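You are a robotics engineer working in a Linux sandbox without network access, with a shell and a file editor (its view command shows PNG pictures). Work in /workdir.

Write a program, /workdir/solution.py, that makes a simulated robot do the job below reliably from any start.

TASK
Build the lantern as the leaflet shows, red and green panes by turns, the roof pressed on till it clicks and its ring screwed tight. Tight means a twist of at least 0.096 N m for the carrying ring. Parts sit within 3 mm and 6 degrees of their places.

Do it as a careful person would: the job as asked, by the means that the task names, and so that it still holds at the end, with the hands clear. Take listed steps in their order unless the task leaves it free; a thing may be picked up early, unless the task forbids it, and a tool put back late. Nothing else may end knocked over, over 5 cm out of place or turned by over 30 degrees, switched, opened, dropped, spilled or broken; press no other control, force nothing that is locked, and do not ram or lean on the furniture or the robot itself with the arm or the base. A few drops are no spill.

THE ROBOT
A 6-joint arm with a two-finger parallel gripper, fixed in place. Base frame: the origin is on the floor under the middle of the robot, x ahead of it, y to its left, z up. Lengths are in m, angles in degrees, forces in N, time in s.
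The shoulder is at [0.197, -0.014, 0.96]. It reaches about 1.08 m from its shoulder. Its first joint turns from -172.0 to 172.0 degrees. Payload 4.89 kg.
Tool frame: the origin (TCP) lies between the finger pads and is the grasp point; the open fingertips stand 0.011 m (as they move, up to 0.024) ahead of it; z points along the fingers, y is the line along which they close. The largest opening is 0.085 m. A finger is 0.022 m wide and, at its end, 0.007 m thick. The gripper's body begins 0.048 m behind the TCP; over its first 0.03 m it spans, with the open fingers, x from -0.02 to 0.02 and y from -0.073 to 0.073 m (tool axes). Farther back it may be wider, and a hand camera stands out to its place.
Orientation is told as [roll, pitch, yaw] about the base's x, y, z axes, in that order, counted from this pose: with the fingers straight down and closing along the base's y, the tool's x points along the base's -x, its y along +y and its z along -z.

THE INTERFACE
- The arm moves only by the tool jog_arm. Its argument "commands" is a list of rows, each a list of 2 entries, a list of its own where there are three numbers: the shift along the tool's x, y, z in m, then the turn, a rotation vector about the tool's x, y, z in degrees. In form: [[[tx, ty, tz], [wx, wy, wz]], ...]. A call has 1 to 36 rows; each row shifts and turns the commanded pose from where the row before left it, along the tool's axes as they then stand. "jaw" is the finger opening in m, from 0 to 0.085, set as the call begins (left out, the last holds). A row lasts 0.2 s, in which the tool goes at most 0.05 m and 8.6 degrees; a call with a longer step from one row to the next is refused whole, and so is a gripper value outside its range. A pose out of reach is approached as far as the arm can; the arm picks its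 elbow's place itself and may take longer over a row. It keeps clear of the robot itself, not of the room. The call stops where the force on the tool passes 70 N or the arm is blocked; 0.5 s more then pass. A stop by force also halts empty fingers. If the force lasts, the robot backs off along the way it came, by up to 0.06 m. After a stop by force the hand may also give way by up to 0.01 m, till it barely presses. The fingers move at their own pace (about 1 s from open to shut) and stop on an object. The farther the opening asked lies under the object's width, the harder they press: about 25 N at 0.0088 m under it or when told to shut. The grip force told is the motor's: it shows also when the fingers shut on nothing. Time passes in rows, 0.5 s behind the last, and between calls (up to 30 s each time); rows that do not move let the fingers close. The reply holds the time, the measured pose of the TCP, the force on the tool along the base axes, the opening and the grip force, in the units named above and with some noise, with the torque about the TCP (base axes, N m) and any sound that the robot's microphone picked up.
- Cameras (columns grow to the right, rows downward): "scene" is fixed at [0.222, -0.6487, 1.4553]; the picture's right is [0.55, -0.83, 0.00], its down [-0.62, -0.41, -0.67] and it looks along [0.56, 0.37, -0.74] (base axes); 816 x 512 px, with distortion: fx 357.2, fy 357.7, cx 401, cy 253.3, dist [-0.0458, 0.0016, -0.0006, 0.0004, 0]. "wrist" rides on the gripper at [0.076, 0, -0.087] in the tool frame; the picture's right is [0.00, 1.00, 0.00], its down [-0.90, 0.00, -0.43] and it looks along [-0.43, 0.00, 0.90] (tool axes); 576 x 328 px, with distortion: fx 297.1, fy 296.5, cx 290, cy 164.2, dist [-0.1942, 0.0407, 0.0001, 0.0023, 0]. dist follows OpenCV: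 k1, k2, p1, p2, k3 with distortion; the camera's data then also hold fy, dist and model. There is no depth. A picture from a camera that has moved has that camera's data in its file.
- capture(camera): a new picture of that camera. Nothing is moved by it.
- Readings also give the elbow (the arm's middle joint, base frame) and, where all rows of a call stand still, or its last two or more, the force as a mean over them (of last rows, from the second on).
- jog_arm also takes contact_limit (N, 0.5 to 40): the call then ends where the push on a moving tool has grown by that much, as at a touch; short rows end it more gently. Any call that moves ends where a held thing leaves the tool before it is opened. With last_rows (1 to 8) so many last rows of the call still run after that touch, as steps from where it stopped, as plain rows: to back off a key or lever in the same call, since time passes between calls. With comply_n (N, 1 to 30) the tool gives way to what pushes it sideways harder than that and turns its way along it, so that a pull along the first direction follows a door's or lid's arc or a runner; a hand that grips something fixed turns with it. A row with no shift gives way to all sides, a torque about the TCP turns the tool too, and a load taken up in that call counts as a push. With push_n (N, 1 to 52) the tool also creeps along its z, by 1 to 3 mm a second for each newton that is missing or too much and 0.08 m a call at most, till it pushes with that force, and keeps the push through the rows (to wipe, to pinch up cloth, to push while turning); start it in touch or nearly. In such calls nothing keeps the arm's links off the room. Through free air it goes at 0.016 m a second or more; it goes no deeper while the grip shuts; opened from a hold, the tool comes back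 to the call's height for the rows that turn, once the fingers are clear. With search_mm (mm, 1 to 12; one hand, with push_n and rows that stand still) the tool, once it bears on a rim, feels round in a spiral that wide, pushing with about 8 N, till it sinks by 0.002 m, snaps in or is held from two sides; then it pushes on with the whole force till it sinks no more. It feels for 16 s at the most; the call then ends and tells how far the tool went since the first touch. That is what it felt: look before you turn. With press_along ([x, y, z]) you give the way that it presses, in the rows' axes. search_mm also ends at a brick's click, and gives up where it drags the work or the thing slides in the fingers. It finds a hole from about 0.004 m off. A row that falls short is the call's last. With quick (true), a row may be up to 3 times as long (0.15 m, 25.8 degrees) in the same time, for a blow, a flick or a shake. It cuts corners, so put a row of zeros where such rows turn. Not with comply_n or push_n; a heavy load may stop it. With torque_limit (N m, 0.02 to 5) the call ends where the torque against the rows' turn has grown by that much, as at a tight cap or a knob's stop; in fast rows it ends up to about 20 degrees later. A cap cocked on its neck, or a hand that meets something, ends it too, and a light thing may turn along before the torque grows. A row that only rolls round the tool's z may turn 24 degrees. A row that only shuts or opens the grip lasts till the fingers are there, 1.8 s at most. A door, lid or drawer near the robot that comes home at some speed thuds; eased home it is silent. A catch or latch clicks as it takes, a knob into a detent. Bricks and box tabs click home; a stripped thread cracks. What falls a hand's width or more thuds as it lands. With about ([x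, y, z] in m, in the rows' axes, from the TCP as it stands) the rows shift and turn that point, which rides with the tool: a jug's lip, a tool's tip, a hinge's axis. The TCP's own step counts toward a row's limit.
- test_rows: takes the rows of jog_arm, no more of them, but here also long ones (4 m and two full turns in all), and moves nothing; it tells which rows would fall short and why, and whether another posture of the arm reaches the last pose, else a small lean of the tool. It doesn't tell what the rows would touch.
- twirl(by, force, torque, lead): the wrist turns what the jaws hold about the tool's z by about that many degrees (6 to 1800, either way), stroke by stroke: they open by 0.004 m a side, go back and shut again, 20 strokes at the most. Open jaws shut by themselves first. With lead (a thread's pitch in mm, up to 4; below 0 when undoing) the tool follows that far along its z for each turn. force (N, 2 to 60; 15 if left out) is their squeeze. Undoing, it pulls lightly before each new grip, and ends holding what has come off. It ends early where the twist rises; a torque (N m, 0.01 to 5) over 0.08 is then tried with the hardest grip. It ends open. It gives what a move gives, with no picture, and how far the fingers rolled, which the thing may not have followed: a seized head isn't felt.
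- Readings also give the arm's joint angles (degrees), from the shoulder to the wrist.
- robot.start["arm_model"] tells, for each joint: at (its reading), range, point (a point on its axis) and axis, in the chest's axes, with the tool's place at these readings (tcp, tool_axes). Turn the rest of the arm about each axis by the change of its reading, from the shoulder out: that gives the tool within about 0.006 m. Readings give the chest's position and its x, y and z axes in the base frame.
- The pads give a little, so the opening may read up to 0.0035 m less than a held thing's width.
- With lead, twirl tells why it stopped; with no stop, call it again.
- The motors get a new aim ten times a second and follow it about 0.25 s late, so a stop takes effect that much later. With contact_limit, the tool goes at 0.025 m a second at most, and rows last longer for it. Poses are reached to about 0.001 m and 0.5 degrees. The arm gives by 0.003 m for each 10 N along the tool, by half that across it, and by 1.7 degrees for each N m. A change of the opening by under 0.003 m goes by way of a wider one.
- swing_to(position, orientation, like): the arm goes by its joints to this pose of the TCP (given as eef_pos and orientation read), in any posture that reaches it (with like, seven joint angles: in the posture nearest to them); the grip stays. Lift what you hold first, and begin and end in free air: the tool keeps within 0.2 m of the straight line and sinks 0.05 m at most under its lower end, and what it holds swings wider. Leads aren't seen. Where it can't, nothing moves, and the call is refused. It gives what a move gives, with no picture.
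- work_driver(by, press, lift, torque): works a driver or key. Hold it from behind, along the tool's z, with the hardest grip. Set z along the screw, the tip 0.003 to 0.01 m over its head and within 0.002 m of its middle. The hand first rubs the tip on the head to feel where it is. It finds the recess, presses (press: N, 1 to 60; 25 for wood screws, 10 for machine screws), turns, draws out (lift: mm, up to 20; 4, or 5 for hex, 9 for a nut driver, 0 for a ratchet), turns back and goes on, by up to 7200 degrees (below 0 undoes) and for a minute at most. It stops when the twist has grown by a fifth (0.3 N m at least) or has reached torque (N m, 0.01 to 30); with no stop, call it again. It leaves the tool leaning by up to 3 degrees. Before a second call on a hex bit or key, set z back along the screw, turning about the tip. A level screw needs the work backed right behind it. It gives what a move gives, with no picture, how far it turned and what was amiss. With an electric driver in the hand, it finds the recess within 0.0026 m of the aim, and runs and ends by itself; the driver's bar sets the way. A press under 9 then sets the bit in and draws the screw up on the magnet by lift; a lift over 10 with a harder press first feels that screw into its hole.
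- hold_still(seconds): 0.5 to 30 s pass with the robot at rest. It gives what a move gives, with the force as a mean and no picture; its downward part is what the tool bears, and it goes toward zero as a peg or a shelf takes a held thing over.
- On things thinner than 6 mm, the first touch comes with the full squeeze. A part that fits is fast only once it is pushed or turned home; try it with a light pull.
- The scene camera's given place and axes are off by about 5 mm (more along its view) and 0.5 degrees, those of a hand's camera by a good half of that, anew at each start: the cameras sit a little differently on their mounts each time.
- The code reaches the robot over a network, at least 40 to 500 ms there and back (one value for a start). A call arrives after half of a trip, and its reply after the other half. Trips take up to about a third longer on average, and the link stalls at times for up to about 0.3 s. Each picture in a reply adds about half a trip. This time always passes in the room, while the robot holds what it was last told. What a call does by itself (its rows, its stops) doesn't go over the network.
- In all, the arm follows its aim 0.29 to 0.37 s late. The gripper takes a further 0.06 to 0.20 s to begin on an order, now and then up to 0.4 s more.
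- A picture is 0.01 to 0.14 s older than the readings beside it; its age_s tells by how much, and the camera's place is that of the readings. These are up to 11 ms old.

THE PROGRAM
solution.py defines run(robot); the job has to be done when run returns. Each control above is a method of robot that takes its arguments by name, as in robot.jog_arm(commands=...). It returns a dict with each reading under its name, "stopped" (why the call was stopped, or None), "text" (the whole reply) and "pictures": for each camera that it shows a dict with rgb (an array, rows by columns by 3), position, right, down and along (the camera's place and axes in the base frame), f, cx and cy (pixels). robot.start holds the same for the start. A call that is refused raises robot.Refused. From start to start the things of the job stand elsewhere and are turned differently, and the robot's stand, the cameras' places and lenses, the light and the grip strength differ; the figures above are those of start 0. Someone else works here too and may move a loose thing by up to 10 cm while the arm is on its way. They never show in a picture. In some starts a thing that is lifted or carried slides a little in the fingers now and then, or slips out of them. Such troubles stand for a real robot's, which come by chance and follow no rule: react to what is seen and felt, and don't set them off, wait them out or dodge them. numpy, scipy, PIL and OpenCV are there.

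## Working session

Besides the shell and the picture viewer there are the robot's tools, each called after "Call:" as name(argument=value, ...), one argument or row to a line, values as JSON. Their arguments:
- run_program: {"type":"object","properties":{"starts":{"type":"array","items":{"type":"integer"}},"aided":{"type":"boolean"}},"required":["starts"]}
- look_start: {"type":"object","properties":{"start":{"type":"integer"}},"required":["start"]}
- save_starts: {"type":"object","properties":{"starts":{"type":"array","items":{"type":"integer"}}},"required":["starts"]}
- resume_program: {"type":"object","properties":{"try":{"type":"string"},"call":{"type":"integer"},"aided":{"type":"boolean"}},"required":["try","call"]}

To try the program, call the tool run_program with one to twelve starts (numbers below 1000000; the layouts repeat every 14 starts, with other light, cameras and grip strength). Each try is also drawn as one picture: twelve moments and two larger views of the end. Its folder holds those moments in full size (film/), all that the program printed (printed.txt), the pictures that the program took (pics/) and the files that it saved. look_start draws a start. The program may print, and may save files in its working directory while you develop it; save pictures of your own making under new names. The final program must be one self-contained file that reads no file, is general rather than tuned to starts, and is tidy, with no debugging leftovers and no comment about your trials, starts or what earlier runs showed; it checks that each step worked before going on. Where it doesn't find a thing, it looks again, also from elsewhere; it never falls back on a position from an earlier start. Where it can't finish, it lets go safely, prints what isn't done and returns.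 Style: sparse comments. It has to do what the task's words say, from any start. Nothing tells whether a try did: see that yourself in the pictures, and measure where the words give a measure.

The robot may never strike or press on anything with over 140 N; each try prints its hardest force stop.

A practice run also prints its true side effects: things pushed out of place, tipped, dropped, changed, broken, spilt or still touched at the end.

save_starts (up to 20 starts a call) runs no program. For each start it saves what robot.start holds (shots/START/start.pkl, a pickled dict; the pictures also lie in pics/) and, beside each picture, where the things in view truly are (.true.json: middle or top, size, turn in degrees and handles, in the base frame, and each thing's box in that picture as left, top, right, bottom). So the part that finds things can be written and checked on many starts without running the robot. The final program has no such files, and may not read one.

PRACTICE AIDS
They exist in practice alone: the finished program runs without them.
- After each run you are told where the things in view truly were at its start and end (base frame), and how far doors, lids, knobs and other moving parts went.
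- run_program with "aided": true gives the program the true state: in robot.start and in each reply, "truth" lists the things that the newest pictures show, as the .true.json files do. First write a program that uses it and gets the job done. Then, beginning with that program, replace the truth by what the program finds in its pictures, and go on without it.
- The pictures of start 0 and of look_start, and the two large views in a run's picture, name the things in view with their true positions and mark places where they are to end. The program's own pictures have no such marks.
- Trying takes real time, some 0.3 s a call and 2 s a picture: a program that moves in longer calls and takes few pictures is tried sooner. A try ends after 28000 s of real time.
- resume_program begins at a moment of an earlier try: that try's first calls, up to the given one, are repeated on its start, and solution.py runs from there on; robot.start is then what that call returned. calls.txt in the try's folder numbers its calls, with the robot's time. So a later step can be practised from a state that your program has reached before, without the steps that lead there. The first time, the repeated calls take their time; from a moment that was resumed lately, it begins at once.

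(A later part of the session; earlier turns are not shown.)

```bash
cd /workdir && cat src/p2_vision.py
```

```text
class Shot:
    """A picture from the hand camera, with its colours measured against the table's wood."""

    def __init__(self, picture, tool, opening, eye):
        self.eye, self.tool = eye, tool
        self.rgb = picture["rgb"].astype(np.float32)
        self.told = pose(np.array(picture["position"]) * 1000)
        axes = np.array([picture["right"], picture["down"], picture["along"]]).T
        self.told[:3, :3] = Rotation.from_matrix(axes).as_matrix()
        self.focal = np.array([picture["f"], picture["fy"]])
        self.centre = np.array([picture["cx"], picture["cy"]])
        self.dist = np.array(picture["dist"], float)
        self.seen = 1 - self.silhouette(placed(tool, finger_shape(opening)), 4)
        self.layers = None

    @property
    def camera(self):
        return self.told @ self.eye.mount

    def flat(self, points):
        local = apply(inverse(self.camera), points)
        return local[..., :2] / np.maximum(local[..., 2:], 5.0)

    def bend(self, flat):
        x, y = flat[..., 0], flat[..., 1]
        k1, k2, p1, p2 = self.dist[:4]
        r = np.minimum(x * x + y * y, 2.5)
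        gain = 1 + r * (k1 + r * k2)
        bent = np.stack([x * gain + 2 * p1 * x * y + p2 * (r + 2 * x * x),
                         y * gain + p1 * (r + 2 * y * y) + 2 * p2 * x * y], -1)
        return bent * self.focal + self.centre

    def pixel(self, points):
        return self.bend(self.flat(points))

    def silhouette(self, parts, grow=0):
        mask = np.zeros(self.rgb.shape[:2], np.uint8)
        for part in parts:
            hull = cv2.convexHull(np.clip(self.flat(part), -3, 3).astype(np.float32))[:, 0]
            steps = np.linspace(0, 1, 6, endpoint=False)[:, None]
            rim = (hull[:, None] * (1 - steps) + np.roll(hull, -1, 0)[:, None] * steps).reshape(-1, 2)
            cv2.fillPoly(mask, [np.round(self.bend(rim)).astype(np.int32)], 1)
        return cv2.dilate(mask, disc(grow)).astype(np.float32)

    def __getitem__(self, name):
        if self.layers is None:
            self.layers = colour_layers(self.rgb / self.eye.wood)
        return self.layers[name]


def disc(radius):
    return cv2.getStructuringElement(cv2.MORPH_ELLIPSE, (2 * radius + 1, 2 * radius + 1))


def ramp(value, low, high):
    return np.clip((value - low) / (high - low), 0, 1).astype(np.float32)


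def wood_colour(shots):
    pixels = np.vstack([shot.rgb[::4, ::4].reshape(-1, 3) for shot in shots])
    red, green, blue = pixels.T
    brown = (red > 1.15 * green) & (red < 1.7 * green) & (green > 1.08 * blue) & (green < 1.6 * blue)
    wood = pixels[brown & (green > 45)]
    return np.median(wood / wood[:, 1:2], axis=0) * np.median(wood[:, 1])


def filled(mask):
    """The mask with its holes closed."""
    rims = cv2.findContours(mask.astype(np.uint8), cv2.RETR_EXTERNAL, cv2.CHAIN_APPROX_SIMPLE)[0]
    return cv2.drawContours(np.zeros(mask.shape, np.uint8), rims, -1, 1, -1)


def colour_layers(relative):
    red, green, blue = (relative[..., i].astype(np.float32) for i in range(3))
    light = 0.3 * red + 0.7 * green
    yellow = light - blue
    tint, warm = yellow / (light + 0.1), (red - green) / (light + 0.1)
    hue = cv2.GaussianBlur((green - 0.583 * red - 0.417 * blue) / (light + 0.1), (0, 0), 0.8)
    brass = ramp(tint, 0.2, 0.34) * ramp(warm, -0.5, -0.35) * ramp(hue, -0.02, 0.04)
    near_brass = filled(cv2.morphologyEx((brass > 0.5).astype(np.uint8), cv2.MORPH_CLOSE, disc(5)))
    reddish, greenish = ramp(hue, -0.05, -0.1), ramp(hue, 0.09, 0.13) * ramp(warm, -0.25, -0.35)
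    grey, white = ramp((blue - red) / (light + 0.1), 0.12, 0.3), ramp(blue, 1.9, 2.3) * ramp(tint, -0.1, -0.2)
    return {"light": light, "yellow": yellow, "tint": tint, "blue": blue, "grey": grey, "white": white,
            "brass": np.maximum(brass, near_brass * ramp(light, 1.7, 2.0)),
            "red": ramp(warm, 0.25, 0.45) * ramp(hue, -0.04, -0.1),
            "green": ramp(warm, -0.5, -0.7),
            "glass": np.maximum(reddish, greenish),
            "red glass": np.maximum(reddish, white),
            "green glass": np.maximum(greenish, white),
            "tin": cv2.morphologyEx(grey * (1 - greenish), cv2.MORPH_CLOSE, disc(4)),
            "pale": ramp(hue, 0.025, 0.045) * ramp(hue, 0.14, 0.11) * ramp(tint, -0.15, -0.05),
            "wood": ramp(abs(hue), 0.035, 0.02) * ramp(abs(tint), 0.2, 0.14) * ramp(light, 0.35, 0.5)}


class Eye:
    """What all pictures share: the error of the camera's mount and the wood's colour."""

    def __init__(self):
        self.mount, self.wood = np.eye(4), None


def sample(image, pixels):
    table = pixels.reshape(len(pixels) if pixels.ndim > 1 else 1, -1, 2).astype(np.float32)
    values = cv2.remap(image, table, None, cv2.INTER_LINEAR)
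    return values.reshape(pixels.shape[:-1] + image.shape[2:])


class Grid:
    """A level square seen from above; index [i, j] runs along x and y."""

    def __init__(self, centre, half, cell):
        self.cell, self.count = cell, 8 * int(np.ceil(half / cell / 4))
        self.corner = np.array(centre[:2], float) - cell * (self.count - 1) / 2

    def place(self, index):
        return self.corner + np.asarray(index) * self.cell

    def places(self):
        return self.place(np.moveaxis(np.indices((self.count, self.count)), 0, -1))

    def read(self, image, places):
        return sample(image.astype(np.float32), ((np.asarray(places)[..., :2] - self.corner) / self.cell)[..., ::-1])

    def warp(self, shot, image, z):
        nodes = self.place(np.moveaxis(np.indices((self.count // 8,) * 2), 0, -1) * 8 + 3.5)
        pixels = shot.pixel(np.dstack([nodes, np.full(nodes.shape[:2], z)]))
        return sample(image, cv2.resize(pixels.astype(np.float32), None, fx=8, fy=8))

    def views(self, shots, masks, z):
        """Each mask, and where it is valid, laid onto the plane z."""
        laid = np.array([self.warp(s, np.dstack([m * s.seen, s.seen]), z) for s, m in zip(shots, masks)])
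        return laid[..., 0], laid[..., 1]

    def share(self, shots, masks, z):
        """The share of the pictures in which each cell falls into the mask."""
        hits, seen = self.views(shots, masks, z)
        return (hits.sum(0) + 0.05) / (seen.sum(0) + 0.15)


def table_height(grid, shots):
    """The height at which the wood's grain agrees between the pictures."""
    grains = [(cv2.GaussianBlur(s["light"], (0, 0), 2) - cv2.GaussianBlur(s["light"], (0, 0), 8))
              * cv2.erode(s["wood"], disc(6)) for s in shots]

    def agreement(z):
        laid = grid.views(shots, grains, z)[0]
        return (laid.sum(0) ** 2).sum() / (laid ** 2).sum()

    rough = max(np.arange(600.0, 901.0, 15.0), key=agreement)
    return max(rough + np.arange(-9.0, 10.0, 3.0), key=agreement)


def probes(parts, count=260):
    """Points spread through a shape."""
    random = np.random.default_rng(0)
    sizes = np.array([length(np.ptp(part, axis=0)) for part in parts])
    points = []
    for part, size in zip(parts, sizes):
        corners = part[random.integers(len(part), size=(int(np.ceil(count * size / sizes.sum())), 3))]
        mixed = (corners * random.dirichlet([0.6] * 3, len(corners))[..., None]).sum(1)
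        points.append(0.9 * mixed + 0.1 * part.mean(0))
    return np.vstack(points)


def search(grid, shots, masks, points, z, yaws, allowed):
    """Where, and turned how, the points fall best into the masks of all pictures."""
    level = np.round(points[:, 2] / 5).astype(int)
    pad = int(length(points[:, :2]).max() / grid.cell) + 2
    planes = {k: np.pad(grid.share(shots, masks, z + 5 * k), pad) for k in set(level)}
    best = (-1.0, None)
    for yaw in yaws:
        shifts = np.round(apply(standing((0, 0, 0), yaw), points)[:, :2] / grid.cell).astype(int) + pad
        score = sum(planes[k][i:i + grid.count, j:j + grid.count] for k, (i, j) in zip(level, shifts))
        score = cv2.GaussianBlur(score / len(points), (0, 0), 0.8) * allowed
        index = np.unravel_index(score.argmax(), score.shape)
        if score[index] > best[0]:
            best = (float(score[index]), standing([*grid.place(index), z], yaw))
    return best


def tumble_search(grid, z, shots, masks, weights, points, allowed, tilts):
    """The pose, with any heading and a tilt in that range, in which the points fall best into the masks."""
    random = np.random.default_rng(0)
    images = [cv2.GaussianBlur(np.dstack([mask * weight, weight]), (0, 0), 0.8) for mask, weight in zip(masks, weights)]

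    def share(tally):
        return (tally[..., 0] + 0.15) / (tally[..., 1] + 0.6)

    def score(places, turns, count):
        cloud = places[:, None] + points[:count] @ turns.transpose(0, 2, 1)
        tally = sum(sample(image, shot.pixel(cloud)) for shot, image in zip(shots, images))
        return share(tally).mean(1) - 0.05 * np.maximum(z - cloud[..., 2].min(1), 0)

    levels = z + np.arange(1, 130, grid.cell)
    volume = np.array([share(sum(grid.warp(s, image, level) for s, image in zip(shots, images))) * allowed
                       for level in levels]).ravel()
    chance = np.maximum(volume - 0.6, 0) ** 2 + 1e-12
    k, i, j = np.unravel_index(random.choice(len(volume), 12000, p=chance / chance.sum()), (len(levels), *allowed.shape))
    middle, points = points.mean(0), random.permutation(points - points.mean(0))
    places = np.c_[grid.place(np.c_[i, j]), levels[k]]
    angles = random.uniform((0, tilts[0], 0), (360, tilts[1], 360), (len(places), 3))
    steps = np.geomspace(8, 0.15, 26)
    for step, keep in zip(steps, np.geomspace(150, 10, len(steps)).astype(int)):
        turns = Rotation.from_euler("ZXZ", angles, degrees=True).as_matrix()
        scores = score(places, turns, 50 if step > 3 else len(points))
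        best = np.argsort(-scores)[:keep]
        found = pose(places[best[0]])
        found[:3, :3] = turns[best[0]]
        noise = random.normal(size=(6, keep, 6)) * step * random.random((6, keep, 1))
        noise[0] = 0
        places, angles = (places[best] + noise[..., :3]).reshape(-1, 3), (angles[best] + 2.5 * noise[..., 3:]).reshape(-1, 3)
        angles[:, 1] = np.clip(angles[:, 1], *tilts)
    return float(scores.max()), found @ pose(-middle)


def outline(shot, parts, blockers=(), gap=3.0):
    """Points on the visible rim of the parts, with the rim's outward direction in the picture."""
    hulls, rim = [], []
    for number, part in enumerate(list(parts) + list(blockers)):
        flat = shot.flat(part) * 300
        order = cv2.convexHull(flat.astype(np.float32), returnPoints=False)[:, 0]
        corner = flat[order]
        side = np.roll(corner, -1, 0) - corner
        size = length(side) + 1e-9
        normal = np.c_[side[:, 1], -side[:, 0]] / size[:, None]
        hulls.append((normal, (normal * corner).sum(1) + (2 if number >= len(parts) else 0)))
        if number < len(parts) and size.sum() < 5000:
            run = np.r_[0, np.cumsum(size)]
            along = np.arange(gap / 2, run[-1], gap)
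            k = np.searchsorted(run, along) - 1
            u = ((along - run[k]) / size[k])[:, None]
            rim.append(np.c_[part[order[k]] * (1 - u) + part[np.roll(order, -1)[k]] * u, normal[k]])
    rim = np.vstack(rim + [np.zeros((0, 5))])
    flat = shot.flat(rim[:, :3]) * 300
    keep = length(flat) < 400
    for step in (0.3, 3.0):
        for normal, offset in hulls:
            keep &= ((flat + rim[:, 3:] * step) @ normal.T - offset).max(1) > 0
    flat, rim = flat[keep] / 300, rim[keep]
    pixels = shot.bend(flat)
    tangent = shot.bend(flat + np.c_[-rim[:, 4], rim[:, 3]] * 1e-3) - pixels
    normal = np.c_[tangent[:, 1], -tangent[:, 0]] / length(tangent)[:, None]
    keep = sample(shot.seen, pixels + 4 * normal) > 0.99 if len(rim) else []
    return rim[keep, :3], pixels[keep], normal[keep]


def find_edges(shot, pixels, normal, colour, reach):
    """For each rim point, how far outward the colour really ends (nan where that isn't seen)."""
    steps = np.arange(-reach - 3, reach + 3.01, 0.5)
    line = pixels[:, None] + normal[:, None] * steps[:, None]
    beside = np.c_[-normal[:, 1], normal[:, 0]][:, None]
    strength = shot[{"brass": "yellow", "white": "blue"}.get(colour, colour)]
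    value = sum(sample(strength, line + beside * k) for k in (-1, 0, 1)) / 3
    drop = value[:, 4:-8] - value[:, 8:-4]
    if colour == "brass":
        tint = sample(shot["tint"], line)
        fits = (tint[:, 2:-10] > 0.25) & (tint[:, 11:-1] < 0.2) & (sample(shot["light"], line)[:, 11:-1] > 0.3)
    else:
        inside = sample(shot[colour], line)
        fits = (inside[:, 1:-11] > 0.5) & (inside[:, 12:] < 0.5)
    fits[:, 1:-1] &= (drop[:, 1:-1] >= drop[:, 2:]) & (drop[:, 1:-1] > drop[:, :-2])
    fits[:, [0, -1]] = False
    score = np.where(fits & (drop > 0.1), np.minimum(drop, 0.3) / (1 + (steps[6:-6] / reach) ** 2), 0)
    rows, k = np.arange(len(score)), np.clip(score.argmax(1), 1, drop.shape[1] - 2)
    before, peak, after = drop[rows, k - 1], drop[rows, k], drop[rows, k + 1]
    offset = steps[6:-6][k] + 0.25 * (before - after) / np.minimum(before - 2 * peak + after, -1e-6)
    return np.where(score[rows, k] > 0, offset, np.nan)


def refine(shots, shape, frame, spread, colour="brass", reaches=(8, 5, 3, 2, 2),
           pivot=None, blockers=(), calibrate=False):
    """Fits a shape's rim to the pictures. spread: how far it may shift and turn about the pivot's axes.

    Returns the pose and, for each picture, the share of the rim that was found where it should be.
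    """
    eye, pivot = shots[0].eye, frame if pivot is None else pivot
    spread = np.r_[spread, np.array([3, 3, 3, 0.4, 0.4, 0.4]) * calibrate].astype(float)
    free, state = np.flatnonzero(spread), np.zeros(12)
    mount = eye.mount

    def moved_by(values):
        eye.mount = mount @ pose(values[6:9], values[9:])
        return pivot @ pose(values[:3], values[3:6]) @ inverse(pivot) @ frame

    for reach in reaches:
        now, marks, support = moved_by(state), [], []
        for shot in shots:
            points, pixels, normal = outline(shot, placed(now, shape), placed(now, blockers))
            offset = find_edges(shot, pixels, normal, colour, reach) if len(points) else np.zeros(0)
            good = np.isfinite(offset)
            support.append((abs(offset[good]) < 1).sum() / max(len(points), 20))
            marks.append((shot, apply(inverse(now), points[good]), normal[good],
                          (pixels[good] * normal[good]).sum(1) + offset[good]))

        def misfit(values):
            moved = moved_by(values)
            return np.concatenate([(s.pixel(apply(moved, p)) * n).sum(1) - e for s, p, n, e in marks])

        error = misfit(state)
        slope = np.stack([(misfit(state + np.eye(12)[i] * 0.01) - error) / 0.01 for i in free], 1)
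        step, stiffness = np.zeros(len(free)), spread[free] ** -2
        for _ in range(6):
            weight = 1 / (1 + ((error + slope @ step) / (0.2 * reach)) ** 2)
            step = np.linalg.solve(slope.T @ (slope * weight[:, None]) + np.diag(stiffness),
                                   -slope.T @ (weight * error) - stiffness * state[free])
        state[free] += step
    return moved_by(state), np.array(support)


def sight_sheet(shot, frame, height, colour, across=0.0, along=6.0, down=0.0):
    """Finds a sheet that is seen edge-on, within so much of the pose. Returns its pose and how plain it is."""
    def look(image, x, y, z):
        return sample(image, shot.pixel(apply(frame, np.stack(np.broadcast_arrays(x, y, z), -1))))

    half, mask = SHEET_WIDTH / 2, shot[colour]
    span = np.linspace(3 - half, half - 3, 16)
    ys = np.arange(-across, across + 0.1, 0.25)
    strips = look(mask, span, (ys[:, None] + [-2.5, -1, 0, 1, 2.5])[..., None], height).mean(2)
    y = ys[(strips @ [-1, 1, 1, 1, -1] - 0.01 * abs(ys)).argmax()]
    near = half * np.sign(at(inverse(frame) @ shot.camera)[0])
    x, z = np.meshgrid(np.arange(-along, along + 0.1, 0.2), np.arange(-down, down / 5 + 0.1, 0.25))
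    tones = np.log(cv2.GaussianBlur(shot.rgb, (0, 0), 0.6) + 12)

    def contrast(first, second):
        return np.sqrt(length(look(tones, *first) - look(tones, *second)))

    top = z + height
    inside = look(mask, x[..., None] + span, y, top[..., None]).mean(2)
    beyond = look(mask, x - near * 1.1, y, top)
    score = (contrast((x - near - 1, y, top), (x - near + 1, y, top))
             + contrast((x + near - 0.8, y, top), (x + near + 0.8, y, top))
             + 0.7 * contrast((x + near, y, z - 2), (x + near, y, z + 2))
             + inside - 0.7 * beyond - 0.02 * abs(x) - 0.005 * abs(z))
    best = np.unravel_index(score.argmax(), score.shape)
    return frame @ pose((x[best], y, z[best])), float(inside[best] - 0.5 * beyond[best])


def paper_mask(shot):
    """The leaflet: a white patch far larger than a tea light, with its drawings."""
    mask = np.zeros(shot.seen.shape, np.uint8)
    white = (shot["white"] * (1 - shot["brass"]) * shot.seen > 0.5).astype(np.uint8)
    for rim in cv2.findContours(white, cv2.RETR_EXTERNAL, cv2.CHAIN_APPROX_SIMPLE)[0]:
        if cv2.contourArea(cv2.convexHull(rim)) > 1500:
            cv2.fillConvexPoly(mask, cv2.convexHull(rim), 1)
    return cv2.dilate(mask, disc(3)).astype(np.float32)


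def largest_patch(mask):
    count, labels, stats, _ = cv2.connectedComponentsWithStats(mask.astype(np.uint8))
    if count < 2:
        return np.zeros(mask.shape, np.uint8)
    return (labels == 1 + stats[1:, cv2.CC_STAT_AREA].argmax()).astype(np.uint8)


class Table:
    """The table's height, its top, and the strip that the leaflet takes up."""

    def __init__(self, shots):
        centre = np.mean([at(shot.tool) for shot in shots], axis=0)
        self.grid = Grid(centre, 620, 3)
        self.z = table_height(Grid(centre, 620, 5), shots)
        self.chart(shots)

    def chart(self, shots):
        wood = self.grid.views(shots, [np.maximum(s["wood"], s["pale"]) for s in shots], self.z)[0]
        top = largest_patch(cv2.morphologyEx((wood.max(0) > 0.6).astype(np.uint8), cv2.MORPH_OPEN, disc(6)))
        cv2.fillConvexPoly(top, cv2.convexHull(cv2.findNonZero(top)), 1)
        self.leaflet = largest_patch(self.grid.share(shots, [paper_mask(s) for s in shots], self.z) > 0.7)
        self.room = cv2.distanceTransform(top & (1 - self.leaflet), cv2.DIST_L2, 5) * self.grid.cell

    def allows(self, places, margin=6):
        return self.grid.read(self.room, places) > margin

    def backdrop(self, shot):
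        """The part of the picture that shows the table's top."""
        flat = np.moveaxis(np.indices(shot.seen.shape[::-1])[:, ::4, ::4], 0, -1).reshape(-1, 1, 2) + 1.5
        lens = np.array([[shot.focal[0], 0, shot.centre[0]], [0, shot.focal[1], shot.centre[1]], [0, 0, 1]])
        rays = np.c_[cv2.undistortPoints(flat, lens, shot.dist)[:, 0], np.ones(len(flat))] @ shot.camera[:3, :3].T
        hits = at(shot.camera) + rays * (self.z - at(shot.camera)[2]) / np.minimum(rays[:, 2:], -0.01)
        mask = self.allows(hits.reshape(-1, shot.seen.shape[0] // 4, 3)).T.astype(np.float32)
        return cv2.resize(mask, shot.seen.shape[::-1])

    def leaflet_rim(self):
        rims = cv2.findContours(self.leaflet, cv2.RETR_EXTERNAL, cv2.CHAIN_APPROX_NONE)[0]
        return self.grid.place(np.vstack(rims)[::6, 0, ::-1]) if rims else np.zeros((0, 2))
```

```bash
cd /workdir && cat src/p3_arm.py
```

```text
# The arm's links.
PAN_AXIS, UPPER_ARM, FOREARM, SIDESTEP, WRIST, HAND = np.array([60.0, 0.0, 960.0]), 425, 392, 134, 100, 242
STRETCH, ROLL_LIMIT = 812, 170
STILL = [[0, 0, 0], [0, 0, 0]]


def radius(place):
    return length(np.asarray(place)[..., :2] - PAN_AXIS[:2])


def bearing(place):
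    return heading(np.asarray(place)[:2] - PAN_AXIS[:2])


def polar(distance, angle, z):
    return PAN_AXIS * (1, 1, 0) + towards(angle) * distance + UP * z


class Posture:
    """How the arm stands for a pose of the tool."""

    def __init__(self, tool):
        x, z = tool[:3, 0], tool[:3, 2]
        wrist = at(tool) - HAND * z
        self.pan = bearing(wrist) - np.degrees(np.arcsin(SIDESTEP / max(radius(wrist), SIDESTEP)))
        side = towards(self.pan + 90)
        ahead = np.cross(z, side) / length(np.cross(z, side))
        self.roll = np.degrees(np.arctan2(-x @ np.cross(z, ahead), -x @ ahead))
        self.chain = [at(tool) - 150 * z, wrist, wrist - WRIST * ahead, wrist - WRIST * ahead - SIDESTEP * side]
        self.stretch = length(self.chain[-1] - PAN_AXIS)
        self.possible = self.stretch < STRETCH and abs(self.roll) < ROLL_LIMIT

    def balls(self):
        """The wrist and the forearm as balls: x, y, z, radius."""
        way = (self.chain[-1] - PAN_AXIS) / self.stretch
        along = min((UPPER_ARM ** 2 - FOREARM ** 2 + self.stretch ** 2) / (2 * self.stretch), UPPER_ARM)
        upward = np.cross(way, towards(self.pan + 90))
        chain = self.chain + [PAN_AXIS + way * along + upward * np.sqrt(UPPER_ARM ** 2 - along ** 2)]
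        centres = np.vstack([np.linspace(a, b, int(length(b - a) / 25) + 2) for a, b in zip(chain, chain[1:])])
        housing = self.chain[-1] - np.outer((0, 15, 30), towards(self.pan + 90))
        return np.vstack([np.c_[centres, np.full(len(centres), 46.0)], np.c_[housing, np.full(3, 52.0)]])


def hand_balls(opening):
    """The fingers, the gripper's body and the camera as balls in the tool's frame."""
    points = []
    for part in finger_shape(opening):
        for side in part.reshape(2, -1, 3):
            points += [np.linspace(a, b, int(length(b - a) / 6) + 1, endpoint=False)
                       for a, b in zip(side, np.roll(side, -1, 0))]
    points = np.vstack(points)
    points = np.vstack([points, points[points[:, 0] > 0] * (0, 1, 1)])
    body = [(0, 0, -70, 22), (0, 0, -105, 42), (0, 0, -130, 42), (76, 0, -87, 34), (50, 0, -115, 28)]
    return np.vstack([np.c_[points, np.ones(len(points))], body])


def columns(parts):
    """Upright cylinders around the parts: x, y, radius, top."""
    return np.array([[*p[:, :2].mean(0), length(p[:, :2] - p[:, :2].mean(0)).max(), p[:, 2].max()] for p in parts])


def clearance(tool, hand, obstacles):
    balls = np.vstack([np.c_[apply(tool, hand[:, :3]), hand[:, 3]], Posture(tool).balls()])
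    aside = length(balls[:, None, :2] - obstacles[:, :2]) - obstacles[:, 2]
    above = balls[:, 2:3] - obstacles[:, 3]
    gap = np.where((aside > 0) & (above > 0), np.hypot(aside, above), np.maximum(aside, above))
    return (gap - balls[:, 3:]).min()


def within_reach(tool):
    """The pose, leaned outward as little as the arm needs."""
    axis = towards(bearing(at(tool)) - 90)
    for lean in np.arange(0, 40, 0.5):
        leaned = pose(at(tool), axis * lean) @ pose(-at(tool)) @ tool
        if Posture(leaned).stretch < STRETCH + 1:
            return leaned
    return tool


def waypoints(start, goal, step):
    """Poses along a straight line, with the hand turning the way that its last joint allows."""
    def numbers(tool):
        axis = np.cross(-UP, tool[:3, 2])
        swing = axis * np.degrees(np.arctan2(length(axis), -tool[2, 2])) / max(length(axis), 1e-9)
        posture = Posture(tool)
        return np.r_[at(tool), swing, wrap(yaw_of(pose(turn=-swing) @ tool), near=posture.pan - posture.roll)]

    first, last = numbers(start), numbers(goal)
    change = last - first
    count = int(np.ceil(max(length(change[:3]) / step, (length(change[3:6]) + abs(change[6])) / 7, 0.01)))
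    return [within_reach(pose(v[:3], v[3:6]) @ tool_pose((0, 0, 0), v[6]))
            for v in np.linspace(first, last, count + 1)[1:]]


class Arm:
    def __init__(self, robot):
        self.robot, self.eye, self.sounds = robot, Eye(), []
        self.holding = False
        self.read(robot.start)

    def read(self, reply):
        turn = Rotation.from_euler("xyz", reply["orientation"], degrees=True).as_rotvec()
        self.tool = pose(np.array(reply["eef_pos"]) * 1000, np.degrees(turn)) @ pose(turn=(0, 180, 0))
        self.opening = reply["gripper_width"] * 1000
        self.force = np.array(reply.get("mean force", reply["ft_force"]), float)
        self.twist = -np.array(reply["wrist_torque"], float) @ self.tool[:3, 2]
        self.stopped = reply.get("stopped") or ""
        if "leant on" in reply["text"]:
            self.stopped += " the arm leant on something"
        if reply.get("heard"):
            self.sounds.append(str(reply["heard"]))

    def heard(self, sound):
        return any(sound in entry for entry in self.sounds)

    def look(self):
        picture = self.robot.capture(camera="wrist")["pictures"]["wrist"]
        return Shot(picture, self.tool, self.opening, self.eye)

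    def jog(self, rows, opening=None, **options):
        """Runs rows given in mm and degrees. True if something stopped them."""
        if opening is not None:
            options["jaw"] = float(np.clip(opening, 0, 85)) / 1000
        for first in range(0, len(rows), 36):
            commands = [[[float(v) / 1000 for v in shift], [float(v) for v in turn]]
                        for shift, turn in rows[first:first + 36]]
            self.read(self.robot.jog_arm(commands=commands, **options))
            if self.holding and (self.opening < self.holding - 1.5 or "left the tool" in self.stopped):
                self.holding = False
                raise Lost("it slipped out of the fingers")
            if self.stopped:
                return True
        return False

    def follow(self, frames, **options):
        rows = []
        for before, after in zip([self.tool] + frames, frames):
            shift, turn = at(inverse(before) @ after), turn_between(before, after)
            count = int(max(length(shift) / 49, length(turn) / 8.5)) + 1
            rows += [[pose(turn=-turn * k / count)[:3, :3] @ shift / count, turn / count] for k in range(count)]
        return self.jog(rows, **options)

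    def move(self, goal, step=40, **options):
        return self.follow(waypoints(self.tool, goal, step), **options)

    def travel(self, goal, height, opening=None):
        """Up to that height, across, and down to the goal."""
        height = max(height, min(at(self.tool)[2], at(goal)[2]))
        frames, start = [], self.tool
        for stop in (raised(start, max(height - at(start)[2], 0)), raised(goal, max(height - at(goal)[2], 0)), goal):
            if length(at(stop) - at(start)) + length(turn_between(start, stop)) > 1:
                frames += waypoints(start, stop, 30 if self.holding else 42)
                frames.append(frames[-1])
                start = stop
        if self.follow(frames or [goal], opening=opening):
            raise Trouble("the arm was stopped on its way: " + self.stopped)

    def settle(self, goal, ahead=20.0, tolerance=0.45, tries=6):
        """Brings the point so far ahead of the TCP onto that of the goal, by the arm's own readings."""
        point = np.array([0, 0, ahead])
        if length(at(goal) - at(self.tool)) > 3:
            self.move(goal, 15)
        for _ in range(tries):
            miss, turn = apply(goal, point) - apply(self.tool, point), turn_between(self.tool, goal)
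            turn = 0.7 * turn * (length(turn) > 0.45)
            if length(miss[:2]) < tolerance and abs(miss[2]) < 1.2 and not turn.any():
                break
            self.jog([[0.7 * miss @ self.tool[:3, :3] - np.cross(np.radians(turn), point), turn], STILL])

    def feel(self, way, stages, limit):
        """Goes along a way in stages of (distance, step), past light rubbing. True if it met something."""
        origin, ends = at(self.tool), np.cumsum([distance for distance, _ in stages])
        for _ in range(8):
            before = gone = (at(self.tool) - origin) @ way
            rows = []
            while gone < ends[-1] - 0.2:
                step = min(stages[np.searchsorted(ends, gone + 0.1)][1], ends[-1] - gone)
                rows.append([way @ self.tool[:3, :3] * step, (0, 0, 0)])
                gone += step
            if not self.jog(rows, contact_limit=limit):
                return False
            if (at(self.tool) - origin) @ way - before < 0.8:
                break
        return True

    def grip(self):
        self.jog([STILL] * 3, opening=0)
        return self.opening

    def release(self, opening):
        self.holding = False
        self.jog([STILL] * 2, opening=opening)
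```

```bash
cd /workdir && sed -n 1,330p src/p4_job.py
```

```text
# Where each part is gripped: height on the part, how far behind the fingertips, opening to come with, width.
GRIPS = {"cup": (46, 13, 62, 43.6), "tea": (13.5, 5, 56, 38.1), "roof": (58, 5.5, 44, 25.5), "ring": (31, 15, 30, 6),
         "red": (52, 10, 16, 2.9), "green": (52, 10, 16, 2.9), "band": (20, 8, 16, 2.9)}
COLOURS = {"tea": "white", "rack": "pale", "band": "grey", "red": "red", "green": "green"}
SITE_RADIUS = 828
PECKS = [(0, 0), (0, 1.5), (0, -1.5), (2, 0), (-2, 0), (0, 3), (0, -3)]


class Thing:
    def __init__(self, kind, frame):
        self.kind, self.frame = kind, frame
        self.hold = None

    @property
    def place(self):
        return at(self.frame)

    def parts(self, shapes=SHAPES):
        return placed(self.frame, shapes[self.kind])


def grasp_pose(point, behind, width, yaw, lean):
    return tool_pose(point, yaw, lean) @ pose((0, 0, behind - fingertip(width)))


def backed(tool, distance):
    return tool @ pose((0, 0, -distance))


def view_pose(target, distance, yaw, slant):
    """The pose from which the camera looks at the target, at that slant from upright."""
    return tool_pose(target, yaw, slant - 25.4) @ pose(-np.array([76 - 0.429 * distance, 0, 0.903 * distance - 87]))


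class Job:
    def __init__(self, robot):
        self.arm = Arm(robot)
        self.table = self.base = self.held = None
        self.loose, self.racks, self.built, self.free_slots = [], [], [], []
        self.cruise = POST_TOP + 25

    # Finding things

    def look(self):
        shot = self.arm.look()
        if self.held:
            shot.seen *= 1 - shot.silhouette(placed(shot.tool @ self.held.hold, SHAPES[self.held.kind]), 6)
        return shot

    def sweep(self, shift=0):
        """Pictures of the whole table."""
        shots = []
        for distance, lean, angles in ((590, 0, (-66, -44, -22, 0)), (760, 6, (-6, -24, -42, -60))):
            for angle in np.add(angles, shift):
                goal = tool_pose(polar(distance, angle, 1130), angle, lean)
                self.arm.travel(goal, 1130, None if self.held else 85)
                shots.append(self.look())
        return shots

    def assembled(self):
        return [part for thing in self.built for part in thing.parts()]

    def fit(self, thing, shots, reaches=(10, 7, 5, 3, 2, 2), spread=6.0, blockers=()):
        """Corrects a standing thing's pose if the pictures bear it out."""
        blockers = self.assembled() if thing is self.base else blockers
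        frame, support = refine(shots, SHAPES[thing.kind], thing.frame, (spread, spread, 0, 0, 0, 15 * (thing.kind in PERIOD)),
                                COLOURS.get(thing.kind, "brass"), reaches, blockers=blockers)
        if np.sort(support)[-2:].mean() < 0.4:
            return False
        thing.frame = frame
        return True

    def detect(self, thing, shots, others, layer=None, shape=None, blockers=()):
        """Searches the whole table for a standing thing, leaving out what the others cover."""
        grid, parts = self.table.grid, [part for other in others for part in other.parts()]
        masks = [shot[layer or COLOURS.get(thing.kind, "brass")] * (1 - shot.silhouette(parts, 3)) for shot in shots]
        allowed = self.table.allows(grid.places())
        period = PERIOD.get(thing.kind, 1)
        yaws = np.arange(0, period, {"rack": 5, "ring": 30}.get(thing.kind, 10))
        for _ in range(4):
            score, frame = search(grid, shots, masks, probes(shape or SHAPES[thing.kind]), self.table.z, yaws, allowed)
            if score < 0.35:
                break
            if thing is self.base and not self.racks:
                frame, _ = refine(shots, SHAPES["base"], frame, (10, 10, 10, 0, 0, 20), calibrate=True)
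                self.table.z = at(frame)[2]
            thing.frame = frame
            if self.fit(thing, shots, (8, 5, 3, 2, 2), blockers=blockers):
                return True
            allowed &= length(grid.places() - at(frame)[:2]) > 30
        return False

    def take_stock(self, shots):
        """Finds every part of the kit; returns the name of the first that it misses."""
        self.arm.eye.mount, self.arm.eye.wood = np.eye(4), wood_colour(shots)
        self.table = Table(shots)
        self.base, self.loose, self.racks = Thing("base", np.eye(4)), [], []
        if not self.detect(self.base, shots, []):
            return "base"
        self.table.chart(shots)
        for kind in ("roof", "cup", "ring", "tea"):
            thing = Thing(kind, np.eye(4))
            if not self.detect(thing, shots, [self.base] + self.loose):
                return kind
            self.loose.append(thing)
        for height in (PANE_HEIGHT, BAND_HEIGHT):
            rack, sheets, glass = Thing("rack", np.eye(4)), racked_shape(height), height == PANE_HEIGHT
            if not self.detect(rack, shots, [self.base] + self.loose + self.racks,
                               "glass" if glass else None, sheets if glass else None, sheets):
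                return "rack"
            self.racks.append(rack)
            for y in SLOTS:
                sheet = Thing("band", rack.frame @ pose((0, y, SLOT_FLOOR)))
                if glass:
                    points = apply(sheet.frame, probes(SHAPES["red"], 60))
                    sheet.kind = max(("red", "green"), key=lambda colour: sum(
                        sample(shot[colour] * shot.seen, shot.pixel(points)).sum() for shot in shots))
                sheet.rack, sheet.slot = rack, y
                self.loose.append(sheet)
        kinds = [thing.kind for thing in self.loose]
        return None if kinds.count("red") == kinds.count("green") == 3 else "three red and three green panes"

    def survey(self):
        for shift in (0, 9, -9):
            self.overview = self.sweep(shift)
            missing = self.take_stock(self.overview)
            if not missing:
                return
        raise Trouble("could not find the " + missing)

    def seek(self, thing):
        """Looks over the table again for a thing that isn't where it was."""
        for shift in (0, 9):
            shots, known = self.sweep(shift), []
            for other in [self.base] + self.loose:
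                if other.kind not in SHEETS and not self.fit(other, shots):
                    before = other.frame
                    if not self.detect(other, shots, known):
                        other.frame = before
                        continue
                known.append(other)
            if thing in known:
                return
        raise Trouble("could not find the " + thing.kind)

    def measure_base(self, calibrate=False):
        """Close views of the base from several sides; they also tell how the camera sits on its mount."""
        for _ in range(3):
            centre, shots = self.base.place + UP * 60, []
            for turn, slant in ((-130, 25), (-60, 45), (0, 20), (60, 45), (130, 25))[::1 if calibrate else 2]:
                goal = view_pose(centre, 230, bearing(centre) + turn, slant)
                goal = within_reach(raised(goal, max(self.safe_height() + 10 - at(goal)[2], 0)))
                self.arm.travel(goal, self.safe_height() + 10, None if self.held else 85)
                shots.append(self.look())
            mount = self.arm.eye.mount
            frame, support = refine(shots, SHAPES["base"], self.base.frame, (10, 10, 10 * calibrate, 0, 0, 20),
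                                    reaches=(14, 10, 7, 5, 3, 2, 2), blockers=self.assembled(), calibrate=calibrate)
            if support.min() > 0.3 and support.mean() > 0.5:
                self.base.frame = frame
                return
            self.arm.eye.mount = mount
            self.seek(self.base)
        raise Trouble("could not measure the base")

    def calibrate(self):
        self.measure_base(calibrate=True)
        rise, self.table.z = self.base.place[2] - self.table.z, self.base.place[2]
        for thing in self.loose + self.racks:
            thing.frame = raised(thing.frame, rise)
        for rack, height in zip(self.racks, (PANE_HEIGHT, BAND_HEIGHT)):
            self.fit(rack, self.overview, blockers=racked_shape(height))
        for thing in self.loose:
            if thing.kind in SHEETS:
                thing.frame = thing.rack.frame @ pose((0, thing.slot, SLOT_FLOOR))
            else:
                self.fit(thing, self.overview)

    # Planning

    def safe_height(self):
        """The TCP's height at which the fingers and what they hold pass over everything."""
        return self.table.z + self.cruise + (at(self.held.hold)[2] if self.held else 24)

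    def obstacles(self, *skipped):
        parts = [part for thing in [self.base] + self.loose + self.racks if thing not in skipped for part in thing.parts(BULK)]
        if self.base not in skipped:
            parts += placed(self.base.frame, self.assembled())
        rim = self.table.leaflet_rim()
        return np.vstack([columns(parts), np.c_[rim, np.tile((8, self.table.z + 280), (len(rim), 1))]])

    def best_grasp(self, point, behind, opening, width, yaws, obstacles, leans=range(0, 58, 3), headroom=45):
        """The most upright grasp within reach that has room; returns its yaw and lean."""
        hand, best = hand_balls(opening), (np.inf, None)
        obstacles = obstacles[length(obstacles[:, :2] - point[:2]) < 600]
        options = [(abs(lean) + 10 * (lean != 0) + 0.04 * abs(wrap(yaw - bearing(point))), yaw, lean)
                   for yaw in yaws for size in leans for lean in {size, -size}]
        for cost, yaw, lean in sorted(options):
            if cost >= best[0]:
                break
            tool = grasp_pose(point, behind, width, yaw, lean)
            if not all(Posture(t).possible for t in (tool, raised(tool, 20), backed(tool, headroom))):
                continue
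            lowest = (apply(tool, hand[:, :3])[:, 2] - hand[:, 3]).min() - self.table.z
            room = min(clearance(t, hand, obstacles) for t in (tool, backed(tool, headroom / 2), backed(tool, headroom)))
            cost += 0.8 * max(12 - room, 0)
            if lowest > 0.5 and room > 1.5 and cost < best[0]:
                best = (cost, (yaw, lean))
        return best[1]

    def plan(self, thing, obstacles=None):
        height, behind, opening, width = GRIPS[thing.kind]
        point = apply(thing.frame, (0, 0, height))
        obstacles = self.obstacles(thing, getattr(thing, "rack", None)) if obstacles is None else obstacles
        if thing.kind in SHEETS or thing.kind == "ring":
            yaws = yaw_of(thing.frame) + np.array([0, 180])
        else:
            yaws = bearing(point) + np.arange(0, 360, 10 if radius(point) < 980 else 5)
        return self.best_grasp(point, behind, opening, width, yaws, obstacles)

    def free_spots(self, size, obstacles):
        """Places well within reach, with how much room each has beyond that radius."""
        places = self.table.grid.places()[::4, ::4].reshape(-1, 2)
        places = places[(radius(places) > 560) & (radius(places) < SITE_RADIUS - 12) & self.table.allows(places, size + 8)]
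        return places, (length(places[:, None] - obstacles[:, :2]) - obstacles[:, 2]).min(1) - size

    # Handling

    def approach(self, tool, opening):
        """From the hover to the grasp, by touch."""
        self.arm.settle(backed(tool, 22), tolerance=0.6, tries=3)
        if self.arm.feel(tool[:3, 2], [(22, 3)], 5) and length(at(self.arm.tool) - at(tool)) > 4:
            self.arm.move(backed(tool, 45), 15)
            raise Lost("the fingers met something")
        self.arm.settle(tool, tolerance=0.8, tries=2)

    def sight(self, thing):
        """Checks, from just above it, that the thing is where it was; False if it has to be planned anew."""
        shot, before = self.look(), thing.frame
        if thing.kind in SHEETS:
            frame, plain = sight_sheet(shot, before, SHEETS[thing.kind], COLOURS[thing.kind], across=9, along=12)
            if plain < 0.4:
                raise Lost("it isn't in its slot")
            x, y, _ = at(inverse(before) @ frame)
            thing.frame = before @ pose((x, y, 0))
        elif not self.fit(thing, [shot], (16, 12, 8, 5, 3, 2, 2)):
            raise Lost("it isn't where it stood")
        return length(thing.place - at(before)) < 8

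    def pick(self, thing):
        """Grips the thing and lifts it; returns the tool's lean."""
        height, behind, opening, width = GRIPS[thing.kind]
        for _ in range(4):
            choice = self.plan(thing)
            if not choice:
                raise Trouble("no way to grip the " + thing.kind)
            yaw, lean = choice
            tool = grasp_pose(apply(thing.frame, (0, 0, height)), behind, width, yaw, lean)
            self.arm.travel(backed(tool, 45), self.safe_height(), opening)
            if self.sight(thing):
                break
        if thing.kind == "ring":
            yaw = wrap(yaw_of(thing.frame), 180, yaw)
        self.approach(grasp_pose(apply(thing.frame, (0, 0, height)), behind, width, yaw, lean), opening)
        if abs(self.arm.grip() - width) > 1.6:
            self.arm.release(opening)
            self.arm.move(backed(self.arm.tool, 45), 15)
            raise Lost("the fingers shut on the wrong width")
        if thing.kind != "roof":
            thing.frame = standing(thing.place, yaw_of(self.arm.tool))
        thing.hold = inverse(self.arm.tool) @ thing.frame
        thing.hold[1, 3] -= apply(thing.hold, (0, 0, height))[1]
        self.arm.holding, self.held = self.arm.opening, thing
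        self.arm.move(raised(self.arm.tool, 20), 5)
        return lean

    def let_go(self):
        thing, self.held = self.held, None
        self.arm.release(GRIPS[thing.kind][3] + (9 if thing.kind in SHEETS else 12))
        thing.frame = self.arm.tool @ thing.hold

    def held_height(self):
        return at(self.arm.tool @ self.held.hold)[2]

    def lower_into(self, seat, entry, limit=4):
        """Lowers the held part to its seat through an opening so much higher, feeling around if it catches."""
        arm, thing = self.arm, self.held
        for x, y in PECKS:
            arm.settle(raised(seat @ pose((x, y, 0)) @ inverse(thing.hold), entry + 6), length(at(thing.hold)))
            quick = max(entry - 12, 0)
            arm.feel(-UP, [(12, 2), (quick, 5), (entry - quick - 2, 2)], limit)
            if thing.kind == "ring" and self.held_height() - at(seat)[2] > 1.5 and self.ring_is_fast():
                return
            if self.held_height() - at(seat)[2] > 1.5 and thing.kind in SHEETS:
                self.check_hold()
            if abs(self.held_height() - at(seat)[2] - entry) < 2.5 and thing.kind in SHEETS:
                arm.jog([STILL] * 3, push_n=6, search_mm=4, press_along=list(-UP @ arm.tool[:3, :3]))
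                arm.feel(-UP, [(max(self.held_height() - at(seat)[2], 0) + 3, 3)], limit)
            left = self.held_height() - at(seat)[2]
            if left < max(1.5, entry / 2):
                return left
            arm.move(raised(arm.tool, entry + 6 - left), 5)
        raise Trouble("the %s doesn't go into its place" % thing.kind)

    def ring_is_fast(self):
        fast = self.arm.jog([[(0, 0, -0.5), (0, 0, 0)]] * 8, contact_limit=2.5)
        return fast

    def set_down(self, thing, avoid=None):
        """Sets the held thing onto a free spot within easy reach."""
        obstacles = self.obstacles(thing)
        places, room = self.free_spots(25, obstacles if avoid is None else np.vstack([obstacles, avoid]))
        hand = hand_balls(GRIPS[thing.kind][2])
        cost = length(places - thing.place[:2]) + 8 * np.maximum(60 - room, 0)
        for k in np.argsort(cost)[:150]:
            for extra in (0, 30, -30):
                seat = standing([*places[k], self.table.z], yaw_of(thing.frame) + bearing(places[k]) - bearing(thing.place) + extra)
                tool = seat @ inverse(thing.hold)
                if room[k] > 12 and Posture(tool).possible and clearance(tool, hand, obstacles) > 8:
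                    self.arm.travel(raised(tool, 22), self.safe_height())
                    self.arm.feel(-UP, [(12, 4), (14, 2)], 4)
                    self.let_go()
                    self.arm.move(backed(self.arm.tool, 40), 15)
                    thing.frame = seat
                    return
        raise Trouble("no room to set the %s down" % thing.kind)

    def change_slot(self, sheet):
        """Puts the held sheet into an empty slot that an upright hand reaches."""
```

```bash
cd /workdir && sed -n 330,700p src/p4_job.py
```

```text
        """Puts the held sheet into an empty slot that an upright hand reaches."""
        for rack, slot, frame in sorted(self.free_slots, key=lambda entry: radius(at(entry[2]))):
            seat = standing(at(frame), wrap(yaw_of(frame), 180, yaw_of(sheet.frame)))
            if rack is sheet.rack and slot != sheet.slot:
                self.arm.travel(raised(seat @ inverse(sheet.hold), 30), self.safe_height())
                self.check_hold()
                self.lower_into(seat, RACK_HEIGHT - SLOT_FLOOR, 4)
                self.let_go()
                self.arm.move(backed(self.arm.tool, 40), 15)
                self.free_slots = [entry for entry in self.free_slots if entry[:2] != (rack, slot)]
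                self.free_slots.append((rack, sheet.slot, sheet.frame))
                sheet.frame, sheet.slot = seat, slot
                return
        raise Trouble("no empty slot within reach")

    def take(self, thing):
        """Ends with the thing held by an upright hand."""
        for _ in range(3):
            if self.pick(thing) == 0:
                return
            if thing.kind in SHEETS:
                self.change_slot(thing)
            else:
                self.set_down(thing)
        raise Trouble("the %s stays out of reach" % thing.kind)

    def check_hold(self, shot=None):
        """Measures how the held part has slid in the fingers."""
        thing, shot = self.held, shot or self.arm.look()
        frame = shot.tool @ thing.hold
        if thing.kind in SHEETS:
            found, plain = sight_sheet(shot, frame, SHEETS[thing.kind], COLOURS[thing.kind], along=6, down=14)
            shift = at(inverse(frame) @ found) * (plain > 0.2)
        else:
            fits = [refine([shot], SHAPES[thing.kind], raised(frame, -drop), (1, 1, 3, 0, 0, 0),
                           COLOURS.get(thing.kind, "brass"), (5, 3, 2, 2)) for drop in range(0, 17, 4)]
            found, support = max(fits, key=lambda fit: fit[1][0])
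            shift = at(inverse(frame) @ found) * (support[0] > 0.3)
        thing.hold = thing.hold @ pose(np.sign(shift) * np.maximum(abs(shift) - 0.8, 0))

    def base_stayed(self, shot):
        before = self.base.frame
        found = self.fit(self.base, [shot], (5, 3, 2, 2), 2.0)
        shift = length(self.base.place - at(before)) + length(turn_between(before, self.base.frame))
        self.base.frame = before
        return found and shift < 0.9

    def bring(self, local, turns, entry):
        """Carries the held part over its place in the base and returns that place."""
        thing = self.held
        for _ in range(3):
            seats = [self.base.frame @ local @ standing((0, 0, 0), turn) for turn in turns]
            seat = min(seats, key=lambda s: abs(Posture(s @ inverse(thing.hold)).roll - self.roll_wanted))
            self.arm.travel(raised(seat @ inverse(thing.hold), entry + 20), self.safe_height())
            if thing.kind in SHEETS:
                self.check_hold()
            if thing.kind in ("roof", "ring") or self.base_stayed(self.look()):
                return seat
            self.measure_base()
        raise Trouble("the base keeps moving")

    def install(self, kind, local, turns, entry, finish=None):
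        """Takes the nearest part of that kind to its place; entry is the height of the rim that it passes."""
        thing = min((t for t in self.loose if t.kind == kind), key=lambda t: radius(t.place))
        entry -= at(local)[2]
        for _ in range(5):
            try:
                self.take(thing)
                if kind not in SHEETS:
                    self.arm.move(raised(self.arm.tool, self.safe_height() - at(self.arm.tool)[2]), 30)
                    self.check_hold()
                source = thing.frame
                seat = self.bring(local, turns, entry)
                self.lower_into(seat, entry, 4)
                if finish:
                    finish(seat)
                else:
                    self.let_go()
                self.arm.move(raised(self.arm.tool, max(self.safe_height() - at(self.arm.tool)[2], 40)), 20)
            except Lost:
                self.held = None
                if kind not in SHEETS:
                    self.seek(thing)
                continue
            if kind in SHEETS:
                self.free_slots.append((thing.rack, thing.slot, source))
            self.loose.remove(thing)
            thing.frame = inverse(self.base.frame) @ seat
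            self.built.append(thing)
            return
        raise Trouble("could not fit the " + kind)

    # The steps

    def drag_path(self, goal):
        return np.linspace(self.base.place[:2], goal, 16)

    def choose_site(self, obstacles):
        """The nearest place within reach to which the base can slide, with room for the hand at the racks."""
        places, room = self.free_spots(75, obstacles)
        sheets = np.array([thing.place[:2] for thing in self.loose if thing.kind in SHEETS])
        good = (room > 12) & (length(places[:, None] - sheets).min(1) > 135)
        for goal in sorted(places[good], key=lambda place: length(place - self.base.place[:2])):
            gaps = length(self.drag_path(goal)[:, None] - obstacles[:, :2]) - obstacles[:, 2] - 75
            if (gaps >= np.minimum(gaps[0] - 0.5, 8)).all():
                return goal
        return None

    def drag_base(self, goal):
        way, obstacles = goal - self.base.place[:2], self.obstacles(self.base)
        for angle in sorted(yaw_of(self.base.frame) + np.arange(30, 390, 60), key=lambda a: -towards(a)[:2] @ way):
            point = self.base.place + towards(angle) * 61 + UP * 92
            choice = self.best_grasp(point, 12, 34, 17, [angle + 180], obstacles, range(0, 33, 4))
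            if choice:
                break
        else:
            raise Trouble("no way to grip the base")
        tool = grasp_pose(point, 12, 17, *choice)
        self.arm.travel(backed(tool, 45), self.safe_height(), 34)
        before = self.base.frame
        if not self.fit(self.base, [self.look()]):
            self.seek(self.base)
            return
        if length(self.base.place - at(before)) > 8:
            return
        self.approach(self.base.frame @ inverse(before) @ tool, 34)
        if 10 < self.arm.grip() < 22:
            start = at(self.arm.tool)
            self.arm.feel(np.r_[way / length(way), 0], [(length(way), 5)], 15)
            self.base.frame = pose((at(self.arm.tool) - start) * (1, 1, 0)) @ self.base.frame
        self.arm.release(30)
        self.arm.move(backed(self.arm.tool, 45), 15)
        if not self.fit(self.base, [self.look()], (16, 12, 8, 5, 3, 2, 2)):
            self.seek(self.base)

    def place_base(self):
        """Slides the base nearer if the hand can't work on it, or at the racks, where it stands."""
        for _ in range(8):
            sheets = [thing for thing in self.loose if thing.kind in SHEETS]
            if radius(self.base.place) < SITE_RADIUS and min(length(s.place - self.base.place) for s in sheets) > 120:
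                return
            small = [thing for thing in self.loose if thing.kind in ("cup", "tea", "ring")]
            goal = self.choose_site(self.obstacles(self.base, *small))
            if goal is None:
                break
            path = self.drag_path(goal)
            first = [thing for thing in small if length(path - thing.place[:2]).min() < 110 or radius(thing.place) > 920]
            first = [thing for thing in sorted(first, key=lambda t: radius(t.place)) if self.plan(thing)]
            if not first:
                self.drag_base(goal)
                continue
            try:
                self.pick(first[0])
                self.set_down(first[0], np.c_[path, np.tile((85, 0), (len(path), 1))])
            except Lost:
                self.held = None
                self.seek(first[0])
        raise Trouble("could not bring the base within reach")

    def press_roof(self, seat):
        for force in (12, 18):
            if not self.arm.heard("snap"):
                self.arm.jog([STILL] * 6, push_n=force)
        if not self.arm.heard("snap"):
            raise Trouble("the roof didn't click")
        self.let_go()
        self.cruise = ROOF_SEAT + STUD_TOP + 25

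    def mean_twist(self, count=6):
        readings = []
        for _ in range(count):
            self.arm.jog([STILL])
            readings.append(self.arm.twist)
        return np.mean(readings)

    def screw_ring(self, seat):
        arm = self.arm
        arm.release(9)
        self.held = None
        start = arm.tool
        for stroke in range(1, 15):
            if arm.jog([[(0, 0, 0), (0, 0, 6)]] * 30, torque_limit=0.06):
                break
            arm.release(46)
            arm.jog([[(0, 0, 0), (0, 0, -22.5)]] * 8)
            arm.settle(raised(start, -min(stroke * RING_PITCH / 2, 4)), tries=3)
            arm.release(9)
        else:
            raise Trouble("the ring doesn't run down its thread")
        arm.grip()
        for _ in range(20):
            arm.jog([[(0, 0, 0), (0, 0, 1.5)]] * 2, push_n=10)
            if self.mean_twist() > 0.15:
                break
        else:
            raise Trouble("the ring doesn't get tight")
        arm.release(46)

    def build(self):
        self.roll_wanted = 0
        self.survey()
        self.place_base()
        self.calibrate()
        sides = np.arange(0, 360, 60)
        self.install("cup", pose(UP * FLOOR), sides + 90, PEG_TOP)
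        self.install("tea", pose(UP * TEA_SEAT), sides + 90, FLOOR + CUP_HEIGHT)
        for kind, height, angles in (("red", FLOOR, sides[::2]), ("green", FLOOR, sides[1::2]),
                                     ("band", FLOOR + PANE_HEIGHT, sides)):
            for angle in angles:
                self.install(kind, standing(towards(angle) * CHANNEL + UP * height, angle + 90), (0, 180), POST_TOP)
        self.arm.sounds.clear()
        self.install("roof", pose(UP * ROOF_SEAT), sides, POST_TOP, self.press_roof)
        self.roll_wanted = -90
        self.install("ring", pose(UP * RING_START), np.arange(0, 360, 10), ROOF_SEAT + STUD_TOP, self.screw_ring)
        self.arm.move(raised(self.arm.tool, 80))


def run(robot):
    job = Job(robot)
    try:
        job.build()
    except (Trouble, robot.Refused) as trouble:
        print("Not done:", trouble)
```

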